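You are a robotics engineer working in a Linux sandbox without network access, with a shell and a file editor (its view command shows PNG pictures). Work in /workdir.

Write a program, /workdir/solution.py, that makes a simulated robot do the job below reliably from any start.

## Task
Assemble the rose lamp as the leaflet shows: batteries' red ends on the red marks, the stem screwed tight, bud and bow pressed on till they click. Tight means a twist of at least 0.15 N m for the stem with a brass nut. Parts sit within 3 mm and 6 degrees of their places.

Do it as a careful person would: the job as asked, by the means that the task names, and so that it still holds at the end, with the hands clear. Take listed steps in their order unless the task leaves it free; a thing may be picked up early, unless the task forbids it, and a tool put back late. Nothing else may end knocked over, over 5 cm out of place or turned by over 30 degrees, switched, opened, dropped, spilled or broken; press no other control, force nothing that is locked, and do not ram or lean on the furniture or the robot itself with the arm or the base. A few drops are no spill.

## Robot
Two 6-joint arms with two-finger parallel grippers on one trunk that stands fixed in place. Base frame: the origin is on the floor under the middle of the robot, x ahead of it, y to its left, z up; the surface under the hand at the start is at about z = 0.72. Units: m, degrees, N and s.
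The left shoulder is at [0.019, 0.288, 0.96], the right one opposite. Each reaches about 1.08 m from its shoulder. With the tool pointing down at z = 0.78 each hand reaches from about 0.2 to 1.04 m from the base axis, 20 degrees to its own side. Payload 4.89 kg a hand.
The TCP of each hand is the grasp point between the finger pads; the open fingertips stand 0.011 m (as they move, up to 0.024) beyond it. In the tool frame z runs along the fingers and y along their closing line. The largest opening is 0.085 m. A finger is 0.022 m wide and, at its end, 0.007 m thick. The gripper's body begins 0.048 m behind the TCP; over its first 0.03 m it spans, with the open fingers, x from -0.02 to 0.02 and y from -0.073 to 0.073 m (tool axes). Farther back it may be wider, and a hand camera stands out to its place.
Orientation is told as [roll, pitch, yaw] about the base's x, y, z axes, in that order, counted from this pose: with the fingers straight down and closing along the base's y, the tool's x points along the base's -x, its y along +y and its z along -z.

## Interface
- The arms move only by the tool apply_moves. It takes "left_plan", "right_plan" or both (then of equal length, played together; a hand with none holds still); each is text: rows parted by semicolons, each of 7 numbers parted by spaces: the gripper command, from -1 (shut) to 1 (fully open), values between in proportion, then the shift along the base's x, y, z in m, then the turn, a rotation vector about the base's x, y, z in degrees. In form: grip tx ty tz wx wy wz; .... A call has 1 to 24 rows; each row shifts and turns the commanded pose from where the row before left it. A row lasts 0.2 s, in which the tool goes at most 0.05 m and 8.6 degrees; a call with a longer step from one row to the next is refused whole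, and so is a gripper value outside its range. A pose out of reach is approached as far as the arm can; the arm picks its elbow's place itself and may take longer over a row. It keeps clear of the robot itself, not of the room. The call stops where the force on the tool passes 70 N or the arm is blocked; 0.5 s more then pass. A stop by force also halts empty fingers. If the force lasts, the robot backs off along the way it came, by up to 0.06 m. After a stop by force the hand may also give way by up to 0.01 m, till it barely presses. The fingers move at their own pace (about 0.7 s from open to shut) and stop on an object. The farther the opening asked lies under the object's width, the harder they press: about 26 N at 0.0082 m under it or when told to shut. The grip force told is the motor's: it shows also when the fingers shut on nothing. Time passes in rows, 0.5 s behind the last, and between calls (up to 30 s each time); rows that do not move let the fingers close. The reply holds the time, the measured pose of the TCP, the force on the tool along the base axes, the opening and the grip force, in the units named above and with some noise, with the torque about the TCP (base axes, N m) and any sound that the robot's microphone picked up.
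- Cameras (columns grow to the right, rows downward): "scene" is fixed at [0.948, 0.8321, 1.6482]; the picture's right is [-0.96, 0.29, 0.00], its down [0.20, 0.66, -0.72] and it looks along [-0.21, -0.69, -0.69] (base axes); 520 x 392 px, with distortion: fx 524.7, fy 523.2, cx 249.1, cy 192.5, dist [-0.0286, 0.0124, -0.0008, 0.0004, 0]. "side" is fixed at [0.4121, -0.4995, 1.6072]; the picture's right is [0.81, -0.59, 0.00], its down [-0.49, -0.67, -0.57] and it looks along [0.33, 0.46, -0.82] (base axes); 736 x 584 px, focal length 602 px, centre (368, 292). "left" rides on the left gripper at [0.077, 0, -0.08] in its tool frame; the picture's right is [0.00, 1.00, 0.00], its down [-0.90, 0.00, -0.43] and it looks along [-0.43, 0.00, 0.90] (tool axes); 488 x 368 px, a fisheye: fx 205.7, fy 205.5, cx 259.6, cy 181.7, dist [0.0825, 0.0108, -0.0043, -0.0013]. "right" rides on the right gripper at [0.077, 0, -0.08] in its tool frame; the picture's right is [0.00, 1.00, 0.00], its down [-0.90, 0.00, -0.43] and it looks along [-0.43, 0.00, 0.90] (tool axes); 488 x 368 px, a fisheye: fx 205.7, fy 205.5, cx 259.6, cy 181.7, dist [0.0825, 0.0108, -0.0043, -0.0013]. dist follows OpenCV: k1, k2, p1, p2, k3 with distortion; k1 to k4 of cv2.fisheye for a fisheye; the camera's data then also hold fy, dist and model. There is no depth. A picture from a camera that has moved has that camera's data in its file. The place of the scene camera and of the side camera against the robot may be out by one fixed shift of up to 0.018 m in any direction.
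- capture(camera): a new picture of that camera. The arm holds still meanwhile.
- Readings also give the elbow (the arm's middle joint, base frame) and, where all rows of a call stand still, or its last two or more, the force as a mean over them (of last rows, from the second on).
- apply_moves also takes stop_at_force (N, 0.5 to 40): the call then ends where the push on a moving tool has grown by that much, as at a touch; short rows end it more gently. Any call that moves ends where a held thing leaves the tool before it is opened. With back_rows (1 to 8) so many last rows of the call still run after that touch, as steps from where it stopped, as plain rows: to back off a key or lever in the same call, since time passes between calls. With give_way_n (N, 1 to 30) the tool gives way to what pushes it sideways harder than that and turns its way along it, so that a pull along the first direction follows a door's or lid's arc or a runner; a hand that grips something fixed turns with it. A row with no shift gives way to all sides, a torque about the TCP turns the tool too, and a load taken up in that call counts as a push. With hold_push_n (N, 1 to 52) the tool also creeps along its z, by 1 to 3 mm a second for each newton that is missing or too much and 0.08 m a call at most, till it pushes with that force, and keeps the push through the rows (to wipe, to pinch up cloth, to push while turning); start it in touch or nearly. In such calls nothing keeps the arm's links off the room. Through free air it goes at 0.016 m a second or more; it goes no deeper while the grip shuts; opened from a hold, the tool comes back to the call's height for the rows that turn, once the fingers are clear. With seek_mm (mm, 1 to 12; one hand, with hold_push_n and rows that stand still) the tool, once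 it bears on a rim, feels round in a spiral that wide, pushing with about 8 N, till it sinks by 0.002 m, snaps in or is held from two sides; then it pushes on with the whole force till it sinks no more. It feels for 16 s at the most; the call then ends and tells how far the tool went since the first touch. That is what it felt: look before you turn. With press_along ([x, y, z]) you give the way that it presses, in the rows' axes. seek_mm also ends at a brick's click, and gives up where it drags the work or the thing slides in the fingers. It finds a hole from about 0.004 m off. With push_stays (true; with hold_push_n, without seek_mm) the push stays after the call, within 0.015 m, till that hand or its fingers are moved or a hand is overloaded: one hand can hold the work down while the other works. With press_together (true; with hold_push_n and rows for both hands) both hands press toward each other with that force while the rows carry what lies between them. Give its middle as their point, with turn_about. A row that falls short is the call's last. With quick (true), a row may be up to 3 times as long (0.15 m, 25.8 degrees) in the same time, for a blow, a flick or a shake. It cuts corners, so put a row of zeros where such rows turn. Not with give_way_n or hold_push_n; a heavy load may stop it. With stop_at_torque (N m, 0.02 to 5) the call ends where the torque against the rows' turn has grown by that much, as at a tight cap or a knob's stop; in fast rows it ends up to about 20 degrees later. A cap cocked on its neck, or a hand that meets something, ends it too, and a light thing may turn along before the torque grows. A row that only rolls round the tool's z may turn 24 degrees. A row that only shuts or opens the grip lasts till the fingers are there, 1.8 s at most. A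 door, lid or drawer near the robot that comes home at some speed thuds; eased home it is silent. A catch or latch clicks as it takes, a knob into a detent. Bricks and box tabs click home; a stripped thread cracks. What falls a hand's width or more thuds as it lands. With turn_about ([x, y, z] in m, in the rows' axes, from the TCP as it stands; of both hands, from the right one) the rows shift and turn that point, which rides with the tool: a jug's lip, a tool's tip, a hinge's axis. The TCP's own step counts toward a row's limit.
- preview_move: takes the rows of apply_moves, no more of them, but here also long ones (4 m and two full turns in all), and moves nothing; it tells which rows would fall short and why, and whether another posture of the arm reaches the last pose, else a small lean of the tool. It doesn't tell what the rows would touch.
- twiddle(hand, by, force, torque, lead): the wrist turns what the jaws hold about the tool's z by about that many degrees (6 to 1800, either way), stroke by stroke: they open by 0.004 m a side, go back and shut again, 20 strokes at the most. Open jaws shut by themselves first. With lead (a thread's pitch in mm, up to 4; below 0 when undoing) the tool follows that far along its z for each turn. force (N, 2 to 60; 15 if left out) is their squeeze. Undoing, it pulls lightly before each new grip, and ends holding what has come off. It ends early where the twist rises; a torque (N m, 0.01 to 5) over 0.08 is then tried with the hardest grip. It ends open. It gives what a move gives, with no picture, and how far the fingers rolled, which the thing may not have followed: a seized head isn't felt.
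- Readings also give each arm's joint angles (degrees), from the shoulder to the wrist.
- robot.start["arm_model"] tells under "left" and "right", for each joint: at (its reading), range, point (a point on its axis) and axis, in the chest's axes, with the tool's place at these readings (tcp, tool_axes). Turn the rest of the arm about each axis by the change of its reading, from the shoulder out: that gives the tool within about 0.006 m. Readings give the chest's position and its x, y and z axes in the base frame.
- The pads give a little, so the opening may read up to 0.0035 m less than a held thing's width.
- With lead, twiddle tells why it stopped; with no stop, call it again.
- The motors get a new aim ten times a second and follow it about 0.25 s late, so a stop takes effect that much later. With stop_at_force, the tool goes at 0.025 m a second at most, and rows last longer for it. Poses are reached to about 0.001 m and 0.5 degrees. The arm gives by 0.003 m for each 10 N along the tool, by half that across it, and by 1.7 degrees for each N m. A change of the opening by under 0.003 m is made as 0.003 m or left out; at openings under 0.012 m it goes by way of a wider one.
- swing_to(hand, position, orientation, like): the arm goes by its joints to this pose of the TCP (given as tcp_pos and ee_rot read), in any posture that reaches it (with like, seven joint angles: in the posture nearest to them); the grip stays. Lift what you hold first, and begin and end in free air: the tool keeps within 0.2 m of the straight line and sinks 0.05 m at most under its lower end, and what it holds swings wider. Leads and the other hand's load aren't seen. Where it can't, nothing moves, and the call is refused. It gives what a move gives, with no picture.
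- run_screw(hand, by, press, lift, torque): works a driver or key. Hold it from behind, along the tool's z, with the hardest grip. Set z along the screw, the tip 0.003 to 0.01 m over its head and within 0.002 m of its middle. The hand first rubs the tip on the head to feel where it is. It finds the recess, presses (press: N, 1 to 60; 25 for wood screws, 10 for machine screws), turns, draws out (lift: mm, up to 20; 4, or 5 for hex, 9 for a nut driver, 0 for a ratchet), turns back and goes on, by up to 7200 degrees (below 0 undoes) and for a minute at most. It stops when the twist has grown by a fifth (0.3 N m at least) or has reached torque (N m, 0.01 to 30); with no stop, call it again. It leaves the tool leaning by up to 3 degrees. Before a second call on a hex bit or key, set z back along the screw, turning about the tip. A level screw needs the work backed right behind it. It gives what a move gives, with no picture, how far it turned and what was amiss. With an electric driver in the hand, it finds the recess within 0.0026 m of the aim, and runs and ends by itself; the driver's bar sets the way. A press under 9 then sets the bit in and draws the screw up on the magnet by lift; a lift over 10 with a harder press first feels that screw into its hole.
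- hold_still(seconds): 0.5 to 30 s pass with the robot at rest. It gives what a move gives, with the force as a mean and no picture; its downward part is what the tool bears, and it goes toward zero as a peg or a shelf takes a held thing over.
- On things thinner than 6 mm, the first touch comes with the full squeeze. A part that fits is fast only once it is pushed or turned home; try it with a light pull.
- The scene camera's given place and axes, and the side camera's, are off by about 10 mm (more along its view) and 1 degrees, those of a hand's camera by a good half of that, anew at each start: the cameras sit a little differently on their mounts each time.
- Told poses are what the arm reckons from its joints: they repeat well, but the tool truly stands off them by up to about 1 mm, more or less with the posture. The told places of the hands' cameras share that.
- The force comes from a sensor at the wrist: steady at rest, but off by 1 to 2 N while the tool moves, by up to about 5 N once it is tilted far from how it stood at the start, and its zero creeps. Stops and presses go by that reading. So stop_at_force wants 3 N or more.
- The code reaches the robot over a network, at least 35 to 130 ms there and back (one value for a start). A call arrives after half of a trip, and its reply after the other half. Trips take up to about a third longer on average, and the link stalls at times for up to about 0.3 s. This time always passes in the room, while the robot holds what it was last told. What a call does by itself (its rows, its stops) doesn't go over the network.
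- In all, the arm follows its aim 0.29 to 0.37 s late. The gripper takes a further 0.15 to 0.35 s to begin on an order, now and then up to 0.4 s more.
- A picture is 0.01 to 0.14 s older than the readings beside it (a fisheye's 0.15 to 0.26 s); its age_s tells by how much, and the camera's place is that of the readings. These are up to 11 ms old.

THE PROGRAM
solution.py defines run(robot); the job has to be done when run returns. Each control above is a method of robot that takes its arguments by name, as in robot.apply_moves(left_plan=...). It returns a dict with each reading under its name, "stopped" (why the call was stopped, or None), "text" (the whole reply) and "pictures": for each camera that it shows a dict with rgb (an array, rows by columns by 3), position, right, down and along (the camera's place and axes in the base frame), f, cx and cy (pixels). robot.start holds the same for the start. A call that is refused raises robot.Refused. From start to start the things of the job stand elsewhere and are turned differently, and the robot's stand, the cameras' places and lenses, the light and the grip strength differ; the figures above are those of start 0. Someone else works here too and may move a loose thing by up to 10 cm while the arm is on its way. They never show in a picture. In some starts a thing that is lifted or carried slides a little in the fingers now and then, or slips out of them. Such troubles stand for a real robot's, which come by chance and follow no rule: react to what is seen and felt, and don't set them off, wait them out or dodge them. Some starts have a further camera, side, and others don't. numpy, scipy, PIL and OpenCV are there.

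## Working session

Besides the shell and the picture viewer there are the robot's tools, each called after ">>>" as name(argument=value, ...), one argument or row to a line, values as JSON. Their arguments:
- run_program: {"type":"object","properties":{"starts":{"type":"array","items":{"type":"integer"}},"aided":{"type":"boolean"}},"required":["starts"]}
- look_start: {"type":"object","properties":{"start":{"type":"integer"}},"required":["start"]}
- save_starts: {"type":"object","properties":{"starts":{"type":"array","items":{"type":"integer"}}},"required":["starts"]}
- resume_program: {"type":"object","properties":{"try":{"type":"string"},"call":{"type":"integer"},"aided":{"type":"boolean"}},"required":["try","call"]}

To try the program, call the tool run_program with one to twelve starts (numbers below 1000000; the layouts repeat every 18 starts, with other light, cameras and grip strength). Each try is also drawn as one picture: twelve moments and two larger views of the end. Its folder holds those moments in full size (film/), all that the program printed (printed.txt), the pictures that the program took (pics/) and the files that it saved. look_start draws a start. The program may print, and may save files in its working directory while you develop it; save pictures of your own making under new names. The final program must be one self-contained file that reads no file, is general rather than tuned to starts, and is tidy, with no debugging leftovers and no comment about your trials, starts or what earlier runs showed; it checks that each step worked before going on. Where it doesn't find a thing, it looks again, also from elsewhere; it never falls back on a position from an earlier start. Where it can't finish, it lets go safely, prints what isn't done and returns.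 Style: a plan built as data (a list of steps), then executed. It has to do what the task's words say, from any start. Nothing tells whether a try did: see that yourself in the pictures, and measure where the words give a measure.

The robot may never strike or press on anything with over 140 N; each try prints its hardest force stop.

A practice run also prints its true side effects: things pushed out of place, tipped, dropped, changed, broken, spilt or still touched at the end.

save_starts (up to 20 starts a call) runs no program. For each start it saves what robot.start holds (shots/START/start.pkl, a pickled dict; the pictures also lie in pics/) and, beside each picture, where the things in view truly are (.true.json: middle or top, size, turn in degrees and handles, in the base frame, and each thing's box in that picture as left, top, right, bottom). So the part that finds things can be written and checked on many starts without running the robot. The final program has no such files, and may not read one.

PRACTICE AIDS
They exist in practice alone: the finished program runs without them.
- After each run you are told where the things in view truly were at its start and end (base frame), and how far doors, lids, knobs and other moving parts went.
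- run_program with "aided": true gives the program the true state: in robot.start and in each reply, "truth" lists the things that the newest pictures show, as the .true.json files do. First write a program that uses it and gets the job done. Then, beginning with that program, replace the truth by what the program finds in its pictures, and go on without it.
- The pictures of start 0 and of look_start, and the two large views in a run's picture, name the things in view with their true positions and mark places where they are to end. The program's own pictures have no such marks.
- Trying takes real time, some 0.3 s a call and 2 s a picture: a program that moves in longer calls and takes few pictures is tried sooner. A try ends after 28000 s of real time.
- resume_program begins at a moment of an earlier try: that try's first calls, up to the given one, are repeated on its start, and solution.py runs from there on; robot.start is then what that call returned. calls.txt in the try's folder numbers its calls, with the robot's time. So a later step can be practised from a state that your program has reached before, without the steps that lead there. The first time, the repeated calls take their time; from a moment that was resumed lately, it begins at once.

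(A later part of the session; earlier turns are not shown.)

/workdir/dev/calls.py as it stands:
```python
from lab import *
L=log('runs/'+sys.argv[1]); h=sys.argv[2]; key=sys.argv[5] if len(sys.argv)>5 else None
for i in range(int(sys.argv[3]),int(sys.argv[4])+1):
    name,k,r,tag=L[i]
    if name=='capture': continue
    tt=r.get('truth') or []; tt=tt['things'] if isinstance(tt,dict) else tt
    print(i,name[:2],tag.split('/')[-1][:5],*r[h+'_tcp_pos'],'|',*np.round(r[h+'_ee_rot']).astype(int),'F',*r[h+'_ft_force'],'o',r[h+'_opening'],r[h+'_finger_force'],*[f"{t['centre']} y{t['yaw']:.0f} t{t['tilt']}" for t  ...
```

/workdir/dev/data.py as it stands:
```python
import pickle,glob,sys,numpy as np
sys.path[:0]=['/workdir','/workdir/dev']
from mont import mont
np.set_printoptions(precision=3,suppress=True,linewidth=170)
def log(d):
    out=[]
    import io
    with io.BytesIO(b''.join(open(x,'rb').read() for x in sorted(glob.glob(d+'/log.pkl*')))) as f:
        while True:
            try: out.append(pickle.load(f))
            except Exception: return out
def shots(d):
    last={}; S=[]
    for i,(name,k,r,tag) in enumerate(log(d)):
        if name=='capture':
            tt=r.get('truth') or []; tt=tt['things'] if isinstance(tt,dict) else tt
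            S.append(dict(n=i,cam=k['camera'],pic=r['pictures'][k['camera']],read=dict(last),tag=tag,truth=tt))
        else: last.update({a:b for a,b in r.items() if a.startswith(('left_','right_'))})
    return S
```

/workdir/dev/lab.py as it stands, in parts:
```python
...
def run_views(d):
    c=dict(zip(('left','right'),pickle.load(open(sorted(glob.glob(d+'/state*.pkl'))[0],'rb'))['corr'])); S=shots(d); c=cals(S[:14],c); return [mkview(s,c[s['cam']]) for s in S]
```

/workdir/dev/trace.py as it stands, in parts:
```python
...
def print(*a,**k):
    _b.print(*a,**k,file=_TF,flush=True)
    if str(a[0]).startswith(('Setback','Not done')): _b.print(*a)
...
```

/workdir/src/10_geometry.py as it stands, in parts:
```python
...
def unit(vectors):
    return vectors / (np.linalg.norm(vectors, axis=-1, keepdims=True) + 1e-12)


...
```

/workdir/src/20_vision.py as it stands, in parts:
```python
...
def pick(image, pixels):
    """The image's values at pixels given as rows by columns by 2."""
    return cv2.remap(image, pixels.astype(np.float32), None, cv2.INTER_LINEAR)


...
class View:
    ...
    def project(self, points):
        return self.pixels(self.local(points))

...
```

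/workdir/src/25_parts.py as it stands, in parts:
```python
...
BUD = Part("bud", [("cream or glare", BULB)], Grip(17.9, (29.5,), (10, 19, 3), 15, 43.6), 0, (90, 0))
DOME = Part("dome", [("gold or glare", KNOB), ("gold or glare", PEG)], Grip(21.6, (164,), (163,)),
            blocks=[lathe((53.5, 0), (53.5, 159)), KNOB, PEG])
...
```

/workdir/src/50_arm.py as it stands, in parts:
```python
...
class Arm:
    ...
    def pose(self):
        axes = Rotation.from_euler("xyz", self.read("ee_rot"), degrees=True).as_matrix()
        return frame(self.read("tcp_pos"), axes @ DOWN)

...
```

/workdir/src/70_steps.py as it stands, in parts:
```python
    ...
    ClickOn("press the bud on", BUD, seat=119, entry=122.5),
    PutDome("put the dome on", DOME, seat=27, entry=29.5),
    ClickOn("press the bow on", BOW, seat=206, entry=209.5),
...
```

```bash
cd /workdir && ./py dev/calls.py 056_start74 right 1168 1181 dome | cut -c1-200; echo; ./py dev/calls.py 056_start77 right 944 958 dome | cut -c1-200; echo; ./py dev/calls.py 056_start72 right 1012 1026 dome | cut -c1-200; ./py - <<'E'
from lab import *
L=log('runs/056_start74')
print(L[949][1]); print(L[949][2]['text'][:1500])
E
```

```text
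1168 ap take 0.7833 -0.249 0.9078 | 0 0 8 F -0.4 0.7 0.5 o 0.0216 35.1 [0.783, -0.249, 0.813] y59 t0
1169 ho take 0.7833 -0.249 0.9078 | 0 0 8 F -0.4 0.7 1.0 o 0.0216 36.6 [0.783, -0.249, 0.813] y59 t0
1171 ap take 0.7827 -0.249 0.9278 | 0 0 8 F -0.5 0.6 -0.1 o 0.0216 36.2 [0.783, -0.249, 0.833] y59 t0
1172 ap sight 0.7474 -0.1627 0.9728 | 0 0 -120 F -0.2 0.3 -0.4 o 0.0216 35.0 [0.747, -0.162, 0.878] y-72 t0
1173 ap sight 0.7457 -0.1587 0.9726 | 0 0 -127 F -0.2 0.1 -0.3 o 0.0216 35.3 [0.746, -0.158, 0.878] y-78 t0
1174 ho sight 0.7457 -0.1587 0.9726 | 0 0 -127 F -0.5 0.5 -0.2 o 0.0216 35.9 [0.746, -0.158, 0.878] y-78 t0
1176 ap carry 0.8169 -0.0849 1.0829 | 0 0 -120 F -0.2 0.3 -0.9 o 0.0212 35.7 [0.816, -0.086, 0.986] y-73 t0
1177 ap carry 0.8181 -0.0858 1.0826 | 0 0 -120 F -0.3 0.3 -0.2 o 0.0212 36.4 [0.818, -0.086, 0.985] y-73 t0
1178 ap carry 0.8178 -0.0848 1.0826 | 0 0 -120 F -0.6 0.3 -0.2 o 0.0212 35.4 [0.817, -0.085, 0.985] y-74 t1
1179 ap carry 0.817 -0.086 1.0828 | 0 0 -120 F -0.1 0.7 -0.1 o 0.0212 35.9 [0.817, -0.086, 0.986] y-73 t0
1180 ho carry 0.8169 -0.086 1.0828 | 0 0 -120 F -0.3 0.3 0.1 o 0.0212 35.7 [0.816, -0.086, 0.986] y-73 t0

944 ap feel 0.6105 -0.2904 0.9419 | 0 0 3 F -1.1 0.2 1.5 o 0.0379 0.0 [0.61, -0.29, 0.813] y-93 t0
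945 ap feel 0.6107 -0.2895 0.9061 | 0 0 3 F -1.6 0.0 1.7 o 0.0379 0.2 [0.61, -0.29, 0.813] y-93 t0
946 ap take 0.6107 -0.2895 0.9062 | 0 0 4 F -1.9 0.1 1.8 o 0.0216 34.9 [0.61, -0.29, 0.813] y-93 t0
947 ho take 0.6107 -0.2895 0.9063 | 0 0 4 F -1.7 -0.1 1.2 o 0.0216 35.2 [0.61, -0.29, 0.813] y-93 t0
949 ap take 0.6103 -0.2895 0.9259 | 0 0 4 F -1.3 -0.2 -0.7 o 0.0216 34.7 [0.609, -0.29, 0.833] y-93 t0
950 ap sight 0.6586 -0.0376 0.9735 | 0 0 161 F -1.4 -0.2 -0.3 o 0.0211 34.7 [0.659, -0.037, 0.878] y58 t1
951 ap sight 0.6613 -0.0254 0.9727 | 0 0 168 F -0.9 -0.2 -0.4 o 0.0211 35.4 [0.662, -0.026, 0.877] y65 t0
952 ho sight 0.6612 -0.0254 0.9729 | 0 0 168 F -1.1 -0.3 -0.6 o 0.0211 34.7 [0.662, -0.026, 0.877] y65 t0
954 ap carry 0.7619 -0.0257 1.0812 | 0 0 151 F -1.1 0.1 0.7 o 0.0211 35.5 [0.763, -0.026, 0.986] y48 t0
955 ap carry 0.762 -0.0257 1.0807 | 0 0 150 F -1.1 -0.2 0.0 o 0.0211 34.7 [0.763, -0.026, 0.985] y47 t0
956 ho carry 0.7619 -0.0257 1.0807 | 0 0 150 F -1.2 0.0 0.4 o 0.0211 34.6 [0.763, -0.026, 0.985] y47 t0
958 ap feel 0.7623 -0.0259 1.0569 | 0 0 150 F -1.4 -0.2 0.5 o 0.0211 35.0 [0.763, -0.026, 0.962] y47 t0

1012 ap take 0.6652 -0.3998 0.9063 | 0 0 -17 F -0.2 -1.1 0.6 o 0.0216 40.1 [0.664, -0.4, 0.813] y-89 t0
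1013 ho take 0.6653 -0.3997 0.9063 | 0 0 -17 F -0.1 -1.2 0.5 o 0.0216 40.1 [0.664, -0.4, 0.813] y-89 t0
1015 ap take 0.6652 -0.3996 0.9268 | 0 0 -17 F 0.4 -0.3 -1.5 o 0.0216 39.2 [0.664, -0.4, 0.834] y-89 t0
1016 ap sight 0.8131 -0.0878 1.0918 | 0 0 28 F -0.2 -0.9 -1.4 o 0.0216 39.8 [0.812, -0.089, 0.999] y-44 t0
1017 ap sight 0.8314 -0.0834 1.002 | 0 0 28 F 0.0 -0.3 -1.8 o 0.0216 39.8 [0.831, -0.084, 0.909] y-44 t0
1018 ho sight 0.8313 -0.0834 1.002 | 0 0 28 F 0.2 -0.6 -1.7 o 0.0216 39.7 [0.831, -0.084, 0.909] y-44 t0
1020 ap carry 0.7373 -0.1302 1.0803 | 0 0 30 F 0.1 -0.6 -1.3 o 0.0216 39.6 [0.736, -0.131, 0.987] y-42 t0
1021 ap carry 0.7368 -0.1313 1.081 | 0 0 30 F 0.0 -0.2 -1.2 o 0.0216 39.6 [0.736, -0.132, 0.988] y-42 t0
1022 ap carry 0.7368 -0.1312 1.0809 | 0 0 30 F 0.1 -0.2 -1.3 o 0.0216 39.6 [0.736, -0.132, 0.988] y-42 t0
1023 ap carry 0.7379 -0.1316 1.0804 | 0 0 30 F 0.2 0.1 -1.0 o 0.0216 40.4 [0.737, -0.132, 0.987] y-42 t0
1024 ho carry 0.7379 -0.1315 1.0805 | 0 0 30 F 0.1 -0.2 -1.1 o 0.0216 39.6 [0.737, -0.132, 0.987] y-42 t0
1026 ap feel 0.7374 -0.131 1.0562 | 0 0 30 F 0.7 -0.2 -0.7 o 0.0216 40.2 [0.737, -0.132, 0.963] y-42 t0
{'right_plan': '-1.000000 0.000000 0.000000 0.000000 0.000000 0.000000 0.000000; -1.000000 0.000000 0.000000 0.020000 0.000000 0.000000 0.000000; -1.000000 0.000000 0.000000 0.020000 0.000000 0.000000 0.000000; -1.000000 0.000000 0.000000 0.020000 0.000000 0.000000 0.000000; -1.000000 0.000000 0.000000 0.020000 0.000000 0.000000 0.000000; -1.000000 0.000000 0.000000 0.020000 0.000000 0.000000 0.000000; -1.000000 0.000000 0.000000 0.020000 0.000000 0.000000 0.000000; -1.000000 0.000000 0.000000 0.000000 0.000000 0.000000 0.000000; -1.000000 0.012617 0.015365 0.000000 0.039725 -0.011122 3.261882; -1.000000 0.012617 0.015365 0.000000 0.038446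 -0.013488 3.219418; -1.000000 0.012617 0.015365 0.000000 0.037198 -0.015790 3.179321; -1.000000 0.012617 0.015365 0.000000 0.035980 -0.018033 3.141445; -1.000000 0.012617 0.015365 0.000000 0.034789 -0.020223 3.105656; -1.000000 0.000000 0.000000 0.000000 0.000000 0.000000 0.000000; -1.000000 0.003249 0.000841 -0.010336 0.000000 0.000000 0.000000; -1.000000 0.000000 0.000000 0.000000 0.000000 0.000000 0.000000'}
time: 1890.8
left_tcp_pos: [0.4215, 0.5005, 0.999]
left_ee_rot: [-0.1, -0.2, 0.0]
left_ft_force: [-0.7, -0.7, 0.7]
left_moment: [0.12, -0.05, 0.0]
left_opening: 0.0497
left_finger_force: 0.2
left_joint angles: [-33.9, -17.4, 0.0, 125.9, 108.6, 89.8, -33.9]
left_elbow: [-0.0411, 0.3428, 1.3659]
right_tcp_pos: [0.8175, -0.0857, 1.0821]
right_ee_rot: [-0.1, 0.0, -104.8]
right_ft_force: [-0.2, 0.6, -1.0]
right_moment: [-0.09, -0.04, 0.06]
right_opening: 0.0212
right_finger_force: 35.7
right_joint angles: [14.5, 53.5, 0.0, 19.9, 73.4, 89.9, 119.3]
right_elbow: [0.3888, -0.3279, 1.2131]
right joints allow a turn about the tool's z of: [50.0, -290.0]
chest position: [0.0002, -0.0, 0.9601]
chest axes: [[1.0, 0.0, -0.0001], [0.0, 1.0, 0.0], [0.0001, 0.0, 1.0]]
```

```bash
cd /workdir && sed -i 's/seat=27, entry=29.5/seat=27, entry=31.5/' src/70_steps.py && ./mk
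```

```text
(no output)
```

>>> run_program(
  starts=[78,79,80,81,82,83],
  aided=true,
)

```text
start 78: the program ran to its end; ended at 1935 s after 988 calls; force stops 0; side effects: none; picture: runs/057_start78/film.png
truly, at the start (base frame, m): round lamp base middle [0.751, -0.001, 0.745], turned -69.0 degrees; white battery with a red end middle [0.69, -0.046, 0.727], turned 99.0 degrees; white battery with a red end middle [0.62, 0.168, 0.727], turned 151.0 degrees; moss green cover middle [0.799, -0.176, 0.729], turned -89.0 degrees; sleeve with two leaves middle [0.582, 0.043, 0.737], turned -93.0 degrees; pale green calyx middle [0.738, 0.144, 0.738], turned 126.0 degrees; wide red petal cup middle [0.885, 0.312, 0.737], turned 136.0 degrees; narrow pink petal cup middle [0.801, 0.322, 0.739], turned 170.0 degrees; clear dome middle [0.653, -0.293, 0.813], turned 120.0 degrees; stem with a brass nut middle [0.6, 0.213, 0.728], turned 169.0 degrees; cream light bud middle [0.825, 0.118, 0.729], turned 43.0 degrees; purple rosette bow middle [0.689, -0.15, 0.732], turned -63.0 degrees; gold grooved post middle [0.735, 0.355, 0.812], turned -180.0 degrees; gold grooved post middle [0.735, 0.435, 0.812], turned -180.0 degrees; yellow posy middle [0.68, 0.355, 0.754], turned -90.0 degrees; yellow posy middle [0.68, 0.435, 0.754], turned -90.0 degrees
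truly, at the end (base frame, m): round lamp base middle [0.752, -0.001, 0.745], turned -79.0 degrees; white battery with a red end middle [0.725, -0.007, 0.735], turned -79.0 degrees; white battery with a red end middle [0.78, 0.004, 0.735], turned 101.0 degrees; moss green cover middle [0.752, -0.002, 0.752], turned -85.0 degrees; sleeve with two leaves middle [0.753, -0.001, 0.791], turned -96.0 degrees; pale green calyx middle [0.752, 0.001, 0.816], turned 115.0 degrees; wide red petal cup middle [0.752, -0.002, 0.839], turned 116.0 degrees; narrow pink petal cup middle [0.752, -0.002, 0.849], turned 144.0 degrees; clear dome middle [0.752, 0.0, 0.84], turned -85.0 degrees; stem with a brass nut middle [0.752, -0.001, 0.803], turned -99.0 degrees; cream light bud middle [0.752, -0.001, 0.861], turned -17.0 degrees; purple rosette bow middle [0.752, 0.0, 0.939], turned -108.0 degrees; pink flower crown middle [0.62, 0.6, 0.751], turned -90.0 degrees; white name card middle [0.62, 0.395, 0.745], turned -90.0 degrees; yellow posy middle [0.68, 0.435, 0.754], turned -90.0 degrees; folded teal t-shirt middle [0.7, -0.522, 0.751], turned -89.0 degrees
Setback at 'lay in the first battery': the first battery has moved.

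start 79: the program ran to its end; ended at 1818 s after 905 calls; force stops 0; side effects: none; picture: runs/057_start79/film.png
truly, at the start (base frame, m): round lamp base middle [0.841, -0.133, 0.745], turned -86.0 degrees; white battery with a red end middle [0.723, -0.114, 0.727], turned -90.0 degrees; white battery with a red end middle [0.662, 0.011, 0.727], turned -167.0 degrees; moss green cover middle [0.852, -0.369, 0.729], turned -171.0 degrees; sleeve with two leaves middle [0.647, 0.089, 0.737], turned -28.0 degrees; pale green calyx middle [0.864, 0.063, 0.729], turned 130.0 degrees; wide red petal cup middle [0.676, 0.175, 0.737], turned 63.0 degrees; narrow pink petal cup middle [0.679, -0.077, 0.745], turned -89.0 degrees; clear dome middle [0.699, -0.357, 0.813], turned 30.0 degrees; stem with a brass nut middle [0.769, 0.098, 0.739], turned -47.0 degrees; cream light bud middle [0.701, -0.209, 0.729], turned 174.0 degrees; purple rosette bow middle [0.831, -0.244, 0.732], turned -167.0 degrees; yellow posy middle [0.73, 0.255, 0.754], turned -90.0 degrees; white name card middle [0.67, 0.295, 0.745], turned -90.0 degrees; gold grooved post middle [0.785, 0.255, 0.812], turned -180.0 degrees; yellow posy middle [0.73, 0.335, 0.754], turned -90.0 degrees
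truly, at the end (base frame, m): round lamp base middle [0.841, -0.135, 0.745], turned -96.0 degrees; white battery with a red end middle [0.814, -0.132, 0.735], turned -96.0 degrees; white battery with a red end middle [0.869, -0.137, 0.735], turned 84.0 degrees; moss green cover middle [0.841, -0.135, 0.752], turned -166.0 degrees; sleeve with two leaves middle [0.841, -0.134, 0.791], turned -42.0 degrees; pale green calyx middle [0.839, -0.133, 0.816], turned 160.0 degrees; wide red petal cup middle [0.841, -0.134, 0.839], turned 75.0 degrees; narrow pink petal cup middle [0.842, -0.135, 0.849], turned -129.0 degrees; clear dome middle [0.841, -0.134, 0.84], turned -73.0 degrees; stem with a brass nut middle [0.841, -0.135, 0.803], turned 56.0 degrees; cream light bud middle [0.841, -0.135, 0.861], turned 110.0 degrees; purple rosette bow middle [0.841, -0.134, 0.939], turned -169.0 degrees; pink flower crown middle [0.67, 0.5, 0.751], turned -90.0 degrees; white name card middle [0.67, 0.295, 0.745], turned -90.0 degrees; yellow posy middle [0.73, 0.335, 0.754], turned -90.0 degrees; folded teal t-shirt middle [0.75, -0.622, 0.751], turned -89.0 degrees

start 80: the program ran to its end; ended at 1840 s after 881 calls; force stops 0; side effects: none; picture: runs/057_start80/film.png
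truly, at the start (base frame, m): round lamp base middle [0.77, -0.049, 0.745], turned -92.0 degrees; white battery with a red end middle [0.644, -0.169, 0.727], turned -143.0 degrees; white battery with a red end middle [0.701, 0.066, 0.727], turned 87.0 degrees; moss green cover middle [0.845, -0.2, 0.729], turned -90.0 degrees; sleeve with two leaves middle [0.663, 0.151, 0.737], turned 93.0 degrees; pale green calyx middle [0.627, -0.035, 0.728], turned -94.0 degrees; wide red petal cup middle [0.654, 0.24, 0.737], turned -174.0 degrees; narrow pink petal cup middle [0.764, 0.142, 0.749], turned -134.0 degrees; clear dome middle [0.73, -0.285, 0.813], turned -90.0 degrees; stem with a brass nut middle [0.891, -0.022, 0.728], turned 148.0 degrees; cream light bud middle [0.607, 0.132, 0.729], turned 169.0 degrees; purple rosette bow middle [0.633, -0.241, 0.732], turned -80.0 degrees; gold grooved post middle [0.785, 0.355, 0.812], turned -180.0 degrees; yellow posy middle [0.73, 0.355, 0.754], turned -90.0 degrees; gold grooved post middle [0.785, 0.435, 0.812], turned -180.0 degrees; white name card middle [0.67, 0.395, 0.745], turned -90.0 degrees
truly, at the end (base frame, m): round lamp base middle [0.771, -0.048, 0.745], turned -98.0 degrees; white battery with a red end middle [0.743, -0.044, 0.735], turned -99.0 degrees; white battery with a red end middle [0.799, -0.052, 0.735], turned 82.0 degrees; moss green cover middle [0.771, -0.048, 0.752], turned -84.0 degrees; sleeve with two leaves middle [0.771, -0.048, 0.791], turned 76.0 degrees; pale green calyx middle [0.772, -0.05, 0.816], turned -56.0 degrees; wide red petal cup middle [0.771, -0.048, 0.839], turned -141.0 degrees; narrow pink petal cup middle [0.771, -0.047, 0.849], turned 157.0 degrees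; clear dome middle [0.77, -0.048, 0.84], turned -133.0 degrees; stem with a brass nut middle [0.771, -0.048, 0.803], turned 113.0 degrees; cream light bud middle [0.771, -0.048, 0.861], turned -99.0 degrees; purple rosette bow middle [0.77, -0.048, 0.939], turned -92.0 degrees; pink flower crown middle [0.67, 0.6, 0.751], turned -90.0 degrees; white name card middle [0.67, 0.395, 0.745], turned -90.0 degrees; yellow posy middle [0.73, 0.435, 0.754], turned -90.0 degrees; folded teal t-shirt middle [0.75, -0.522, 0.751], turned -89.0 degrees

start 81: the program ran to its end; ended at 1918 s after 975 calls; force stops 0; side effects: none; picture: runs/057_start81/film.png
truly, at the start (base frame, m): round lamp base middle [0.765, -0.211, 0.745], turned -88.0 degrees; white battery with a red end middle [0.597, -0.019, 0.727], turned 45.0 degrees; white battery with a red end middle [0.854, -0.172, 0.727], turned 88.0 degrees; moss green cover middle [0.764, -0.351, 0.729], turned -83.0 degrees; sleeve with two leaves middle [0.631, -0.147, 0.743], turned 173.0 degrees; pale green calyx middle [0.644, -0.341, 0.728], turned 36.0 degrees; wide red petal cup middle [0.821, 0.06, 0.739], turned 79.0 degrees; narrow pink petal cup middle [0.793, 0.209, 0.739], turned 127.0 degrees; clear dome middle [0.623, -0.445, 0.813], turned 3.0 degrees; stem with a brass nut middle [0.764, -0.067, 0.739], turned -24.0 degrees; cream light bud middle [0.682, -0.276, 0.729], turned 129.0 degrees; purple rosette bow middle [0.815, -0.452, 0.732], turned 98.0 degrees; gold grooved post middle [0.735, 0.205, 0.812], turned -180.0 degrees; yellow posy middle [0.68, 0.205, 0.754], turned -90.0 degrees; white name card middle [0.62, 0.245, 0.745], turned -90.0 degrees; gold grooved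 post middle [0.735, 0.285, 0.812], turned -180.0 degrees
truly, at the end (base frame, m): round lamp base middle [0.765, -0.211, 0.745], turned -93.0 degrees; white battery with a red end middle [0.737, -0.21, 0.735], turned -93.0 degrees; white battery with a red end middle [0.793, -0.213, 0.735], turned 87.0 degrees; moss green cover middle [0.765, -0.212, 0.752], turned -70.0 degrees; sleeve with two leaves middle [0.765, -0.211, 0.791], turned 175.0 degrees; pale green calyx middle [0.766, -0.21, 0.816], turned 44.0 degrees; wide red petal cup middle [0.765, -0.212, 0.839], turned 29.0 degrees; narrow pink petal cup middle [0.764, -0.211, 0.849], turned 83.0 degrees; clear dome middle [0.764, -0.211, 0.84], turned -95.0 degrees; stem with a brass nut middle [0.765, -0.211, 0.803], turned -21.0 degrees; cream light bud middle [0.765, -0.211, 0.861], turned 161.0 degrees; purple rosette bow middle [0.764, -0.211, 0.939], turned 117.0 degrees; pink flower crown middle [0.62, 0.45, 0.751], turned -90.0 degrees; red lettered panel middle [0.618, 0.705, 0.759], turned -90.0 degrees; folded teal t-shirt middle [0.7, -0.672, 0.751], turned -89.0 degrees; blue lettered panel middle [0.682, 0.705, 0.759], turned -90.0 degrees

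start 82: the program ran to its end; ended at 1889 s after 900 calls; force stops 0; side effects: none; picture: runs/057_start82/film.png
truly, at the start (base frame, m): round lamp base middle [0.837, -0.147, 0.745], turned -101.0 degrees; white battery with a red end middle [0.772, -0.052, 0.727], turned 174.0 degrees; white battery with a red end middle [0.683, 0.003, 0.727], turned -25.0 degrees; moss green cover middle [0.843, -0.332, 0.729], turned -124.0 degrees; sleeve with two leaves middle [0.875, 0.092, 0.737], turned 166.0 degrees; pale green calyx middle [0.672, 0.042, 0.728], turned 162.0 degrees; wide red petal cup middle [0.658, 0.142, 0.737], turned -135.0 degrees; narrow pink petal cup middle [0.834, -0.023, 0.749], turned -6.0 degrees; clear dome middle [0.684, -0.381, 0.813], turned -85.0 degrees; stem with a brass nut middle [0.885, 0.183, 0.729], turned -130.0 degrees; cream light bud middle [0.626, -0.126, 0.729], turned -146.0 degrees; purple rosette bow middle [0.721, -0.272, 0.732], turned -73.0 degrees; gold grooved post middle [0.785, 0.255, 0.812], turned -180.0 degrees; yellow posy middle [0.73, 0.255, 0.754], turned -90.0 degrees; white name card middle [0.67, 0.295, 0.745], turned -90.0 degrees; gold grooved post middle [0.785, 0.335, 0.812], turned -180.0 degrees
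truly, at the end (base frame, m): round lamp base middle [0.836, -0.149, 0.745], turned -110.0 degrees; white battery with a red end middle [0.863, -0.158, 0.735], turned 70.0 degrees; white battery with a red end middle [0.81, -0.14, 0.735], turned -110.0 degrees; moss green cover middle [0.836, -0.149, 0.752], turned -146.0 degrees; sleeve with two leaves middle [0.836, -0.149, 0.791], turned 166.0 degrees; pale green calyx middle [0.835, -0.148, 0.816], turned 143.0 degrees; wide red petal cup middle [0.836, -0.149, 0.839], turned -166.0 degrees; narrow pink petal cup middle [0.836, -0.149, 0.849], turned -34.0 degrees; clear dome middle [0.835, -0.15, 0.84], turned -134.0 degrees; stem with a brass nut middle [0.836, -0.149, 0.803], turned -79.0 degrees; cream light bud middle [0.836, -0.149, 0.861], turned -149.0 degrees; purple rosette bow middle [0.835, -0.15, 0.939], turned -3.0 degrees; pink flower crown middle [0.67, 0.5, 0.751], turned -90.0 degrees; white name card middle [0.67, 0.295, 0.745], turned -90.0 degrees; yellow posy middle [0.73, 0.335, 0.754], turned -90.0 degrees; folded teal t-shirt middle [0.75, -0.622, 0.751], turned -89.0 degrees

start 83: the program ran to its end; ended at 2205 s after 1134 calls; force stops 0; side effects: none; picture: runs/057_start83/film.png
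truly, at the start (base frame, m): round lamp base middle [0.881, -0.101, 0.745], turned -91.0 degrees; white battery with a red end middle [0.681, -0.002, 0.727], turned -76.0 degrees; white battery with a red end middle [0.78, -0.03, 0.727], turned -134.0 degrees; moss green cover middle [0.895, -0.25, 0.729], turned -90.0 degrees; sleeve with two leaves middle [0.791, 0.096, 0.747], turned 118.0 degrees; pale green calyx middle [0.691, 0.169, 0.728], turned 154.0 degrees; wide red petal cup middle [0.875, 0.153, 0.747], turned 149.0 degrees; narrow pink petal cup middle [0.709, 0.078, 0.739], turned 132.0 degrees; clear dome middle [0.756, -0.317, 0.813], turned 168.0 degrees; stem with a brass nut middle [0.89, 0.278, 0.728], turned 177.0 degrees; cream light bud middle [0.763, 0.22, 0.739], turned -88.0 degrees; purple rosette bow middle [0.774, -0.166, 0.732], turned 85.0 degrees; white name card middle [0.72, 0.345, 0.745], turned -90.0 degrees; yellow posy middle [0.78, 0.305, 0.754], turned -90.0 degrees; yellow posy middle [0.78, 0.385, 0.754], turned -90.0 degrees; gold grooved post middle [0.835, 0.305, 0.812], turned -180.0 degrees
truly, at the end (base frame, m): round lamp base middle [0.877, -0.098, 0.745], turned -97.0 degrees; white battery with a red end middle [0.85, -0.094, 0.735], turned -98.0 degrees; white battery with a red end middle [0.905, -0.102, 0.735], turned 83.0 degrees; moss green cover middle [0.876, -0.098, 0.752], turned -96.0 degrees; sleeve with two leaves middle [0.877, -0.098, 0.791], turned 87.0 degrees; pale green calyx middle [0.875, -0.098, 0.816], turned -167.0 degrees; wide red petal cup middle [0.877, -0.098, 0.839], turned 166.0 degrees; narrow pink petal cup middle [0.877, -0.098, 0.849], turned 41.0 degrees; clear dome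 middle [0.877, -0.098, 0.84], turned 30.0 degrees; stem with a brass nut middle [0.877, -0.098, 0.803], turned -70.0 degrees; cream light bud middle [0.877, -0.098, 0.861], turned -178.0 degrees; purple rosette bow middle [0.877, -0.098, 0.939], turned 57.0 degrees; pink flower crown middle [0.72, 0.55, 0.751], turned -90.0 degrees; white name card middle [0.72, 0.345, 0.745], turned -90.0 degrees; yellow posy middle [0.78, 0.385, 0.754], turned -90.0 degrees
Setback at 'put the cover in': the cover has moved.
Setback at 'press the bud on': the bud slipped out of the fingers.
Setback at 'put the dome on': the dome has turned in the fingers.
```

```bash
cd /workdir; ./keep 057; W=170 ./tl 057_start83 "Done: slide the pink"; cat > dev/e31.py <<'E'
from lab import *
V=run_views('runs/057_start80')
for v in V:
    for t in v.s['truth']:
        if 'rose lamp leaflet' in t['name']: tt=t
print(tt); c=np.array(tt['centre'])
up=unit(np.array([0.36,0,1.])); us=np.linspace(0.2,-0.2,1200); vs=np.linspace(0.15,-0.15,900)
P=c+vs[:,None,None]*up+us[None,:,None]*np.array([0,1,0])
best=np.zeros(P.shape[:2]); im=np.zeros((*P.shape[:2],3),np.uint8)
W=sorted(V,key=lambda v:-(pick(v.clear,v.project(P[::30,::30])).mean()/np.linalg.norm(v.pose[:3,3]-c)))[:1]
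for v in W:
    px=v.project(P); w=pick(v.clear,px)/np.linalg.norm(P-v.pose[:3,3],axis=-1); m=w>best; im[m]=cv2.remap(v.rgb,np.float32(px),None,cv2.INTER_CUBIC)[m]; best=np.maximum(best,w)
cv2.imwrite('v/a.png',im[...,::-1])
E
./py dev/e31.py
```

```text
Done: slide the pink cup on.
 871 locate bud [0.763 0.2195 0.7376] tilt 91 | err [-0. -0.5 -1.4] 90
 871 grasp left relay lean 91 tilt 20 open 0.034 roll -11 cost 0.32
 883 took 0.0176 seen-hold [-0.8 0.7 0.4]
Setback at 'press the bud on': the bud slipped out of the fingers.
 908 locate bud [0.7275 0.1339 0.7287] tilt 89 | err [ 0.5 -1.1 -0.3] 90
 908 grasp left relay lean 0 tilt 49 open 0.034 roll 49 cost 0.15
 920 took 0.0176 seen-hold [ 0.5 -1.3 -0.6]
 928 feel False [ 0.2 -0.9 -1. ] [-0.4 -0.3 0.9]
 929 feel True [ 0.2 -0.7 9.2] [-0.4 -0.8 1.3]
 931 put [0.716 0.073 0.824] tilt 40
 940 locate bud [0.7119 0.0887 0.7418] tilt 0 | err [-0.1 -1.3 -0.2] 0
 940 grasp right direct tilt 0 open 0.034 roll -7 cost 0.00
 956 took 0.0176 seen-hold [-0.5 0.5 0. ]
 959 sight cover [ 0.8754 -0.0978 0.7514] tilt 0 | err [-0.6 0.2 -0.6] 0 cam [-0. -0. 0.29] a 0.55 drift [-1.2 -0.3 -0. ] 
 967 feel True [ 0.8 -0.4 13.3] [ 0.5 -0.6 0.2]
 972 feel True [-0.3 -0. 11.9] [-0.4 -0.5 2.3]
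 977 sight cover [ 0.8753 -0.0977 0.7514] tilt 0 | err [-0.7 0.3 -0.6] 0 cam [-0. 0. 0.31] a 0.63
 984 feel True [-0.6 0.4 8.6] [-0.8 -0.4 1.7]
 >> 985 1924.9 ['heard: snap']
 987 secure True excess -0.2
Done: press the bud on.
 996 locate dome [ 0.7565 -0.3171 0.813 ] tilt 0 | err [ 0.5 -0.1 0. ] 0
 996 grasp right direct tilt 10 open 0.038 roll -4 cost 0.00
 1009 took 0.0213 seen-hold [ 0.1 -0.8 0. ]
 1013 sight cover [ 0.8764 -0.0972 0.7514] tilt 0 | err [ 0.4 0.8 -0.6] 0 cam [-0.06 -0.02 0.34] a 0.43 drift [ 0. -0.1 0. ] 
 1025 feel True [ 0.7 -0.4 30.2] [-1.1 -0.4 0.8]
 1030 feel True [ 0. -0.5 25.6] [-1.4 -0.2 2. ]
 1035 feel True [-0.3 -0.3 26.1] [-1. 0.1 1.6]
 1040 feel True [ 0. -0.4 25.9] [-0.9 -0.5 1.7]
 1045 feel True [-0.3 -0.4 25.8] [-1.3 -0.3 1.5]
 1050 feel True [ 0.4 -0.7 25.8] [-1.2 0.5 1. ]
 1055 feel True [ 0.3 -0.9 25.5] [-0.8 -0.4 1.5]
 1060 feel True [ 0.1 -1.1 25.8] [-2.1 0.1 1.7]
 1065 feel True [-0.5 -0. 26.1] [-1.6 0.1 1.8]
Setback at 'put the dome on': the dome has turned in the fingers.
 1074 sight dome [ 0.8804 -0.0967 0.8939] tilt 1 | err [ 3.4 1.3 53.9] 0 cam [-0.01 0. 0.36] a 0.16
 1084 feel True [0.6 0.8 6.5] [-1.7 0.5 2. ]
 1085 secure True excess -0.5
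Done: put the dome on.
 1094 locate bow [ 0.7745 -0.1662 0.7325] tilt 0 | err [ 0.5 -0.2 0.5] 0
 1094 grasp right direct tilt 10 open 0.062 roll -4 cost 0.20
 1107 took 0.0448 seen-hold [ 0.7 0.2 -0.1]
 1110 sight dome [ 0.8777 -0.0982 0.8395] tilt 0 | err [ 0.7 -0.2 -0.5] 0 cam [-0.06 -0.02 0.36] a 0.65 drift [ 0.7 -0.3 -0.1] 
 1117 feel True [-0.3 0.1 10.4] [-0.1 -0.5 2. ]
 1122 sight bow [ 0.8778 -0.0982 0.9399] tilt 0 | err [-0.2 -0.2 -0.1] 0 cam [-0. 0. 0.19] a 0.67
 1129 feel True [ 0.5 -0. 8.2] [-0.6 -0.5 2. ]
 >> 1130 2194.7 ['heard: snap']
 1132 secure True excess -0.3
Done: press the bow on.
{'name': 'rose lamp leaflet', 'centre': [1.033, 0.015, 0.853], 'size': [0.42, 0.193, 0.265], 'yaw': -87.0, 'tilt': 0, 'foot_top_z': [0.72, 0.985]}
```

View /workdir/v/a.png

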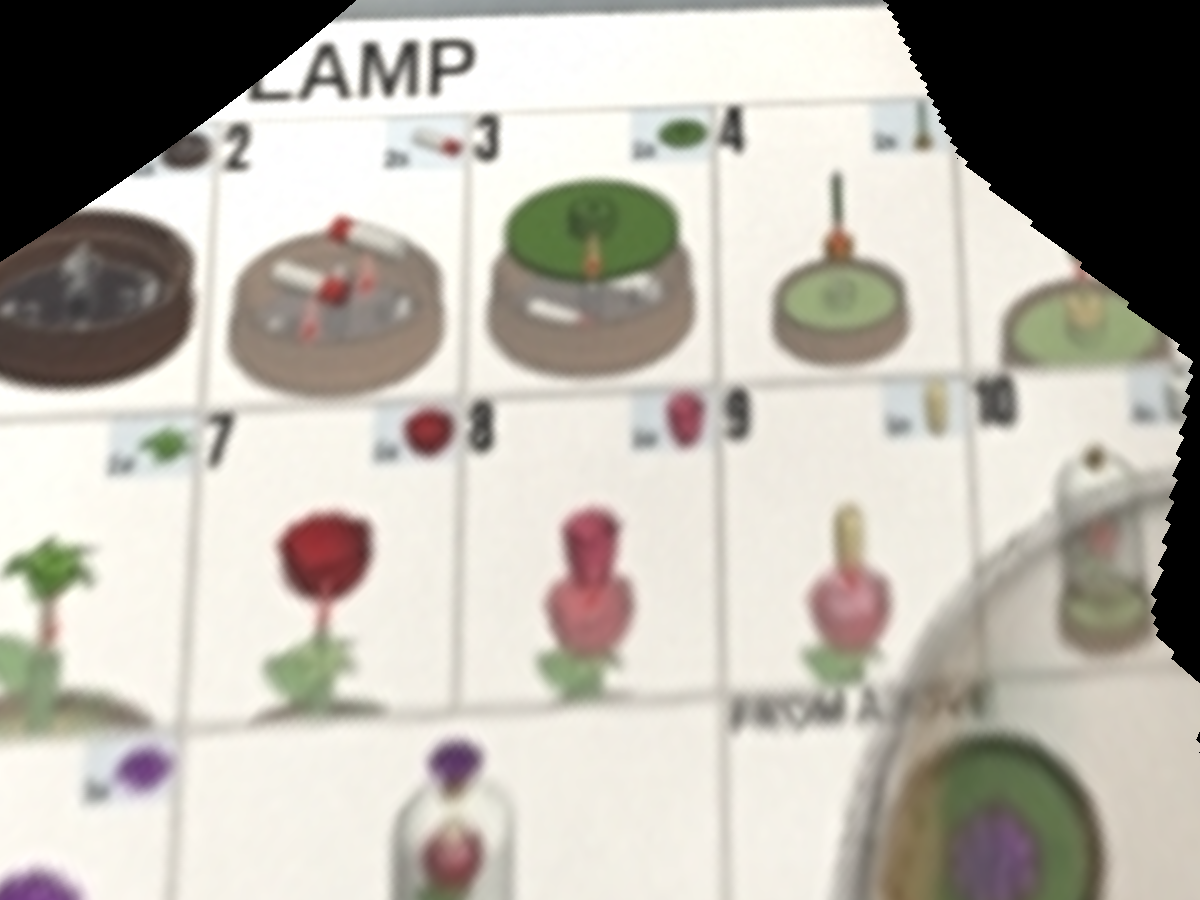

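View /workdir/start0/pics/000_side.png

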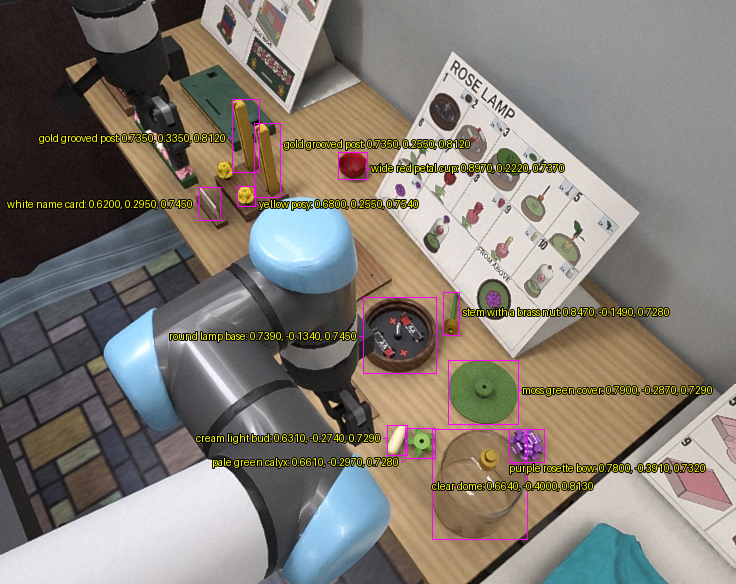

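```bash
cd /workdir && ./py dev/calls.py 057_start83 right 1004 1032 dome | cut -c1-200; ./py dev/calls.py 057_start83 right 1064 1074 dome | cut -c1-200
```

```text
1004 ap feel 0.7606 -0.3177 0.9439 | 0 10 2 F -0.1 -1.5 0.7 o 0.0381 0.0 [0.756, -0.317, 0.813] y168 t0
1005 ap feel 0.7604 -0.318 0.9102 | 0 10 2 F -0.2 -1.3 0.8 o 0.0381 0.1 [0.756, -0.317, 0.813] y168 t0
1006 ap take 0.7605 -0.3178 0.9103 | 0 10 2 F -0.2 -1.0 1.0 o 0.0213 35.8 [0.756, -0.317, 0.813] y168 t0
1007 ho take 0.7605 -0.3179 0.9104 | 0 10 2 F -0.2 -0.8 0.9 o 0.0213 35.6 [0.756, -0.317, 0.813] y168 t0
1009 ap take 0.76 -0.3179 0.9302 | 0 10 2 F 0.2 -0.4 -1.3 o 0.0213 35.9 [0.756, -0.317, 0.833] y168 t0
1010 ap sight 0.806 -0.1793 0.9903 | 0 11 -103 F -1.5 -0.4 0.2 o 0.0213 35.5 [0.808, -0.174, 0.893] y64 t1
1011 ap sight 0.806 -0.1793 0.9903 | 0 11 -103 F -1.2 -0.3 0.4 o 0.0213 35.6 [0.808, -0.174, 0.893] y64 t1
1012 ho sight 0.806 -0.1793 0.9903 | 0 11 -103 F -1.5 -0.4 0.4 o 0.0213 36.1 [0.808, -0.174, 0.893] y64 t1
1014 ap carry 0.8736 -0.0987 1.0841 | 0 10 -135 F -1.3 0.3 0.4 o 0.0213 35.8 [0.876, -0.096, 0.987] y32 t1
1015 ap carry 0.8724 -0.0997 1.0848 | -1 10 -135 F -1.7 0.7 -0.4 o 0.0213 36.0 [0.875, -0.096, 0.988] y32 t0
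1016 ap carry 0.8732 -0.0997 1.0853 | 0 10 -135 F -1.4 0.6 0.1 o 0.0213 35.7 [0.877, -0.096, 0.988] y32 t0
1017 ap carry 0.8726 -0.0993 1.0847 | 0 10 -134 F -1.8 0.8 0.0 o 0.0213 36.1 [0.876, -0.096, 0.988] y32 t0
1018 ho carry 0.8726 -0.0993 1.0849 | 0 10 -134 F -1.6 0.9 0.0 o 0.0213 35.6 [0.876, -0.096, 0.988] y32 t0
1020 ap feel 0.8733 -0.0995 1.0611 | 0 10 -134 F -1.5 0.4 0.6 o 0.0213 35.7 [0.876, -0.096, 0.958] y31 t0
1021 ap feel 0.8732 -0.0991 1.0368 | 0 10 -134 F -1.1 0.5 0.2 o 0.0213 35.9 [0.876, -0.095, 0.934] y31 t0
1022 ap feel 0.873 -0.0991 1.0125 | 0 10 -134 F -1.8 0.5 0.7 o 0.0213 35.4 [0.876, -0.095, 0.909] y31 t0
1023 ap feel 0.873 -0.099 0.9888 | 0 10 -134 F -1.3 0.1 0.4 o 0.0132 35.6 [0.875, -0.095, 0.876] y31 t0
1024 ap feel 0.8735 -0.0988 0.9646 | 0 10 -134 F -1.5 0.6 0.0 o 0.0132 36.0 [0.876, -0.095, 0.851] y31 t0
1025 ap feel 0.8737 -0.0998 0.9586 | 0 10 -134 F -1.1 -0.4 0.8 o 0.0132 35.0 [0.876, -0.096, 0.845] y31 t1
1026 ap carry 0.8728 -0.0991 0.961 | 0 10 -134 F -1.7 0.1 0.1 o 0.0132 36.1 [0.874, -0.095, 0.848] y31 t1
1027 ap carry 0.8746 -0.0994 0.9612 | 0 10 -135 F -1.5 0.4 0.2 o 0.0132 35.9 [0.877, -0.096, 0.848] y30 t1
1028 ap carry 0.8737 -0.0992 0.9609 | 0 10 -135 F -1.1 0.3 -0.4 o 0.0132 35.7 [0.876, -0.096, 0.847] y30 t1
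1029 ap carry 0.8746 -0.0996 0.9613 | -1 10 -135 F -1.6 0.8 0.7 o 0.0132 36.7 [0.877, -0.095, 0.848] y31 t1
1030 ap feel 0.8742 -0.0999 0.954 | -1 11 -135 F -1.4 -0.2 2.0 o 0.0132 35.2 [0.877, -0.096, 0.841] y31 t1
1031 ap carry 0.8743 -0.0998 0.9556 | -1 10 -135 F -1.0 0.1 0.1 o 0.0132 36.3 [0.877, -0.096, 0.842] y31 t1
1032 ap carry 0.874 -0.0983 0.9558 | 0 10 -135 F -0.3 -0.2 -0.2 o 0.0132 35.4 [0.876, -0.096, 0.842] y30 t1
1064 ap carry 0.8746 -0.0979 0.9559 | 0 10 -135 F -1.6 0.3 -0.3 o 0.0129 35.2 [0.877, -0.095, 0.842] y30 t1
1065 ap feel 0.8745 -0.0982 0.9545 | 0 10 -135 F -1.6 0.1 1.8 o 0.0129 35.9 [0.877, -0.096, 0.841] y30 t1
1066 ap carry 0.8744 -0.0977 0.9561 | -1 10 -135 F -1.7 0.1 -0.3 o 0.0129 35.9 [0.878, -0.096, 0.842] y30 t2
1067 ap carry 0.8744 -0.0975 0.9563 | 0 10 -135 F -1.7 1.1 -0.1 o 0.0123 35.7 [0.878, -0.096, 0.842] y30 t2
1068 ho carry 0.8745 -0.0975 0.9564 | 0 10 -135 F -2.0 1.2 -0.1 o 0.0123 35.7 [0.878, -0.096, 0.842] y30 t2
1069 ap put_d 0.8745 -0.0979 0.9993 | 0 10 -135 F -1.1 0.6 0.9 o 0.0 28.9 [0.877, -0.098, 0.84] y30 t0
1070 ho put_d 0.8746 -0.0978 0.9991 | 0 10 -135 F -1.0 0.7 0.6 o 0.0 28.8 [0.877, -0.098, 0.84] y30 t0
1071 ap put_d 0.8746 -0.0978 0.9991 | 0 10 -135 F -1.2 0.5 0.8 o 0.026 0.1 [0.877, -0.098, 0.84] y30 t0
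1072 ap sight 0.822 -0.1514 1.0771 | 0 0 -135 F -0.2 0.4 -0.1 o 0.026 0.1 [0.877, -0.098, 0.84] y30 t0
1073 ho sight 0.822 -0.1515 1.0771 | 0 0 -135 F 0.0 0.3 0.0 o 0.026 0.0 [0.877, -0.098, 0.84] y30 t0
```

```bash
cd /workdir && sed -i 's/seat=27, entry=31.5/seat=27, entry=50/' src/70_steps.py && sed -i 's/Grip(21.6, (164,), (163,))/Grip(21.6, (162,), (163,))/' src/25_parts.py && ./mk
```

```text
(no output)
```

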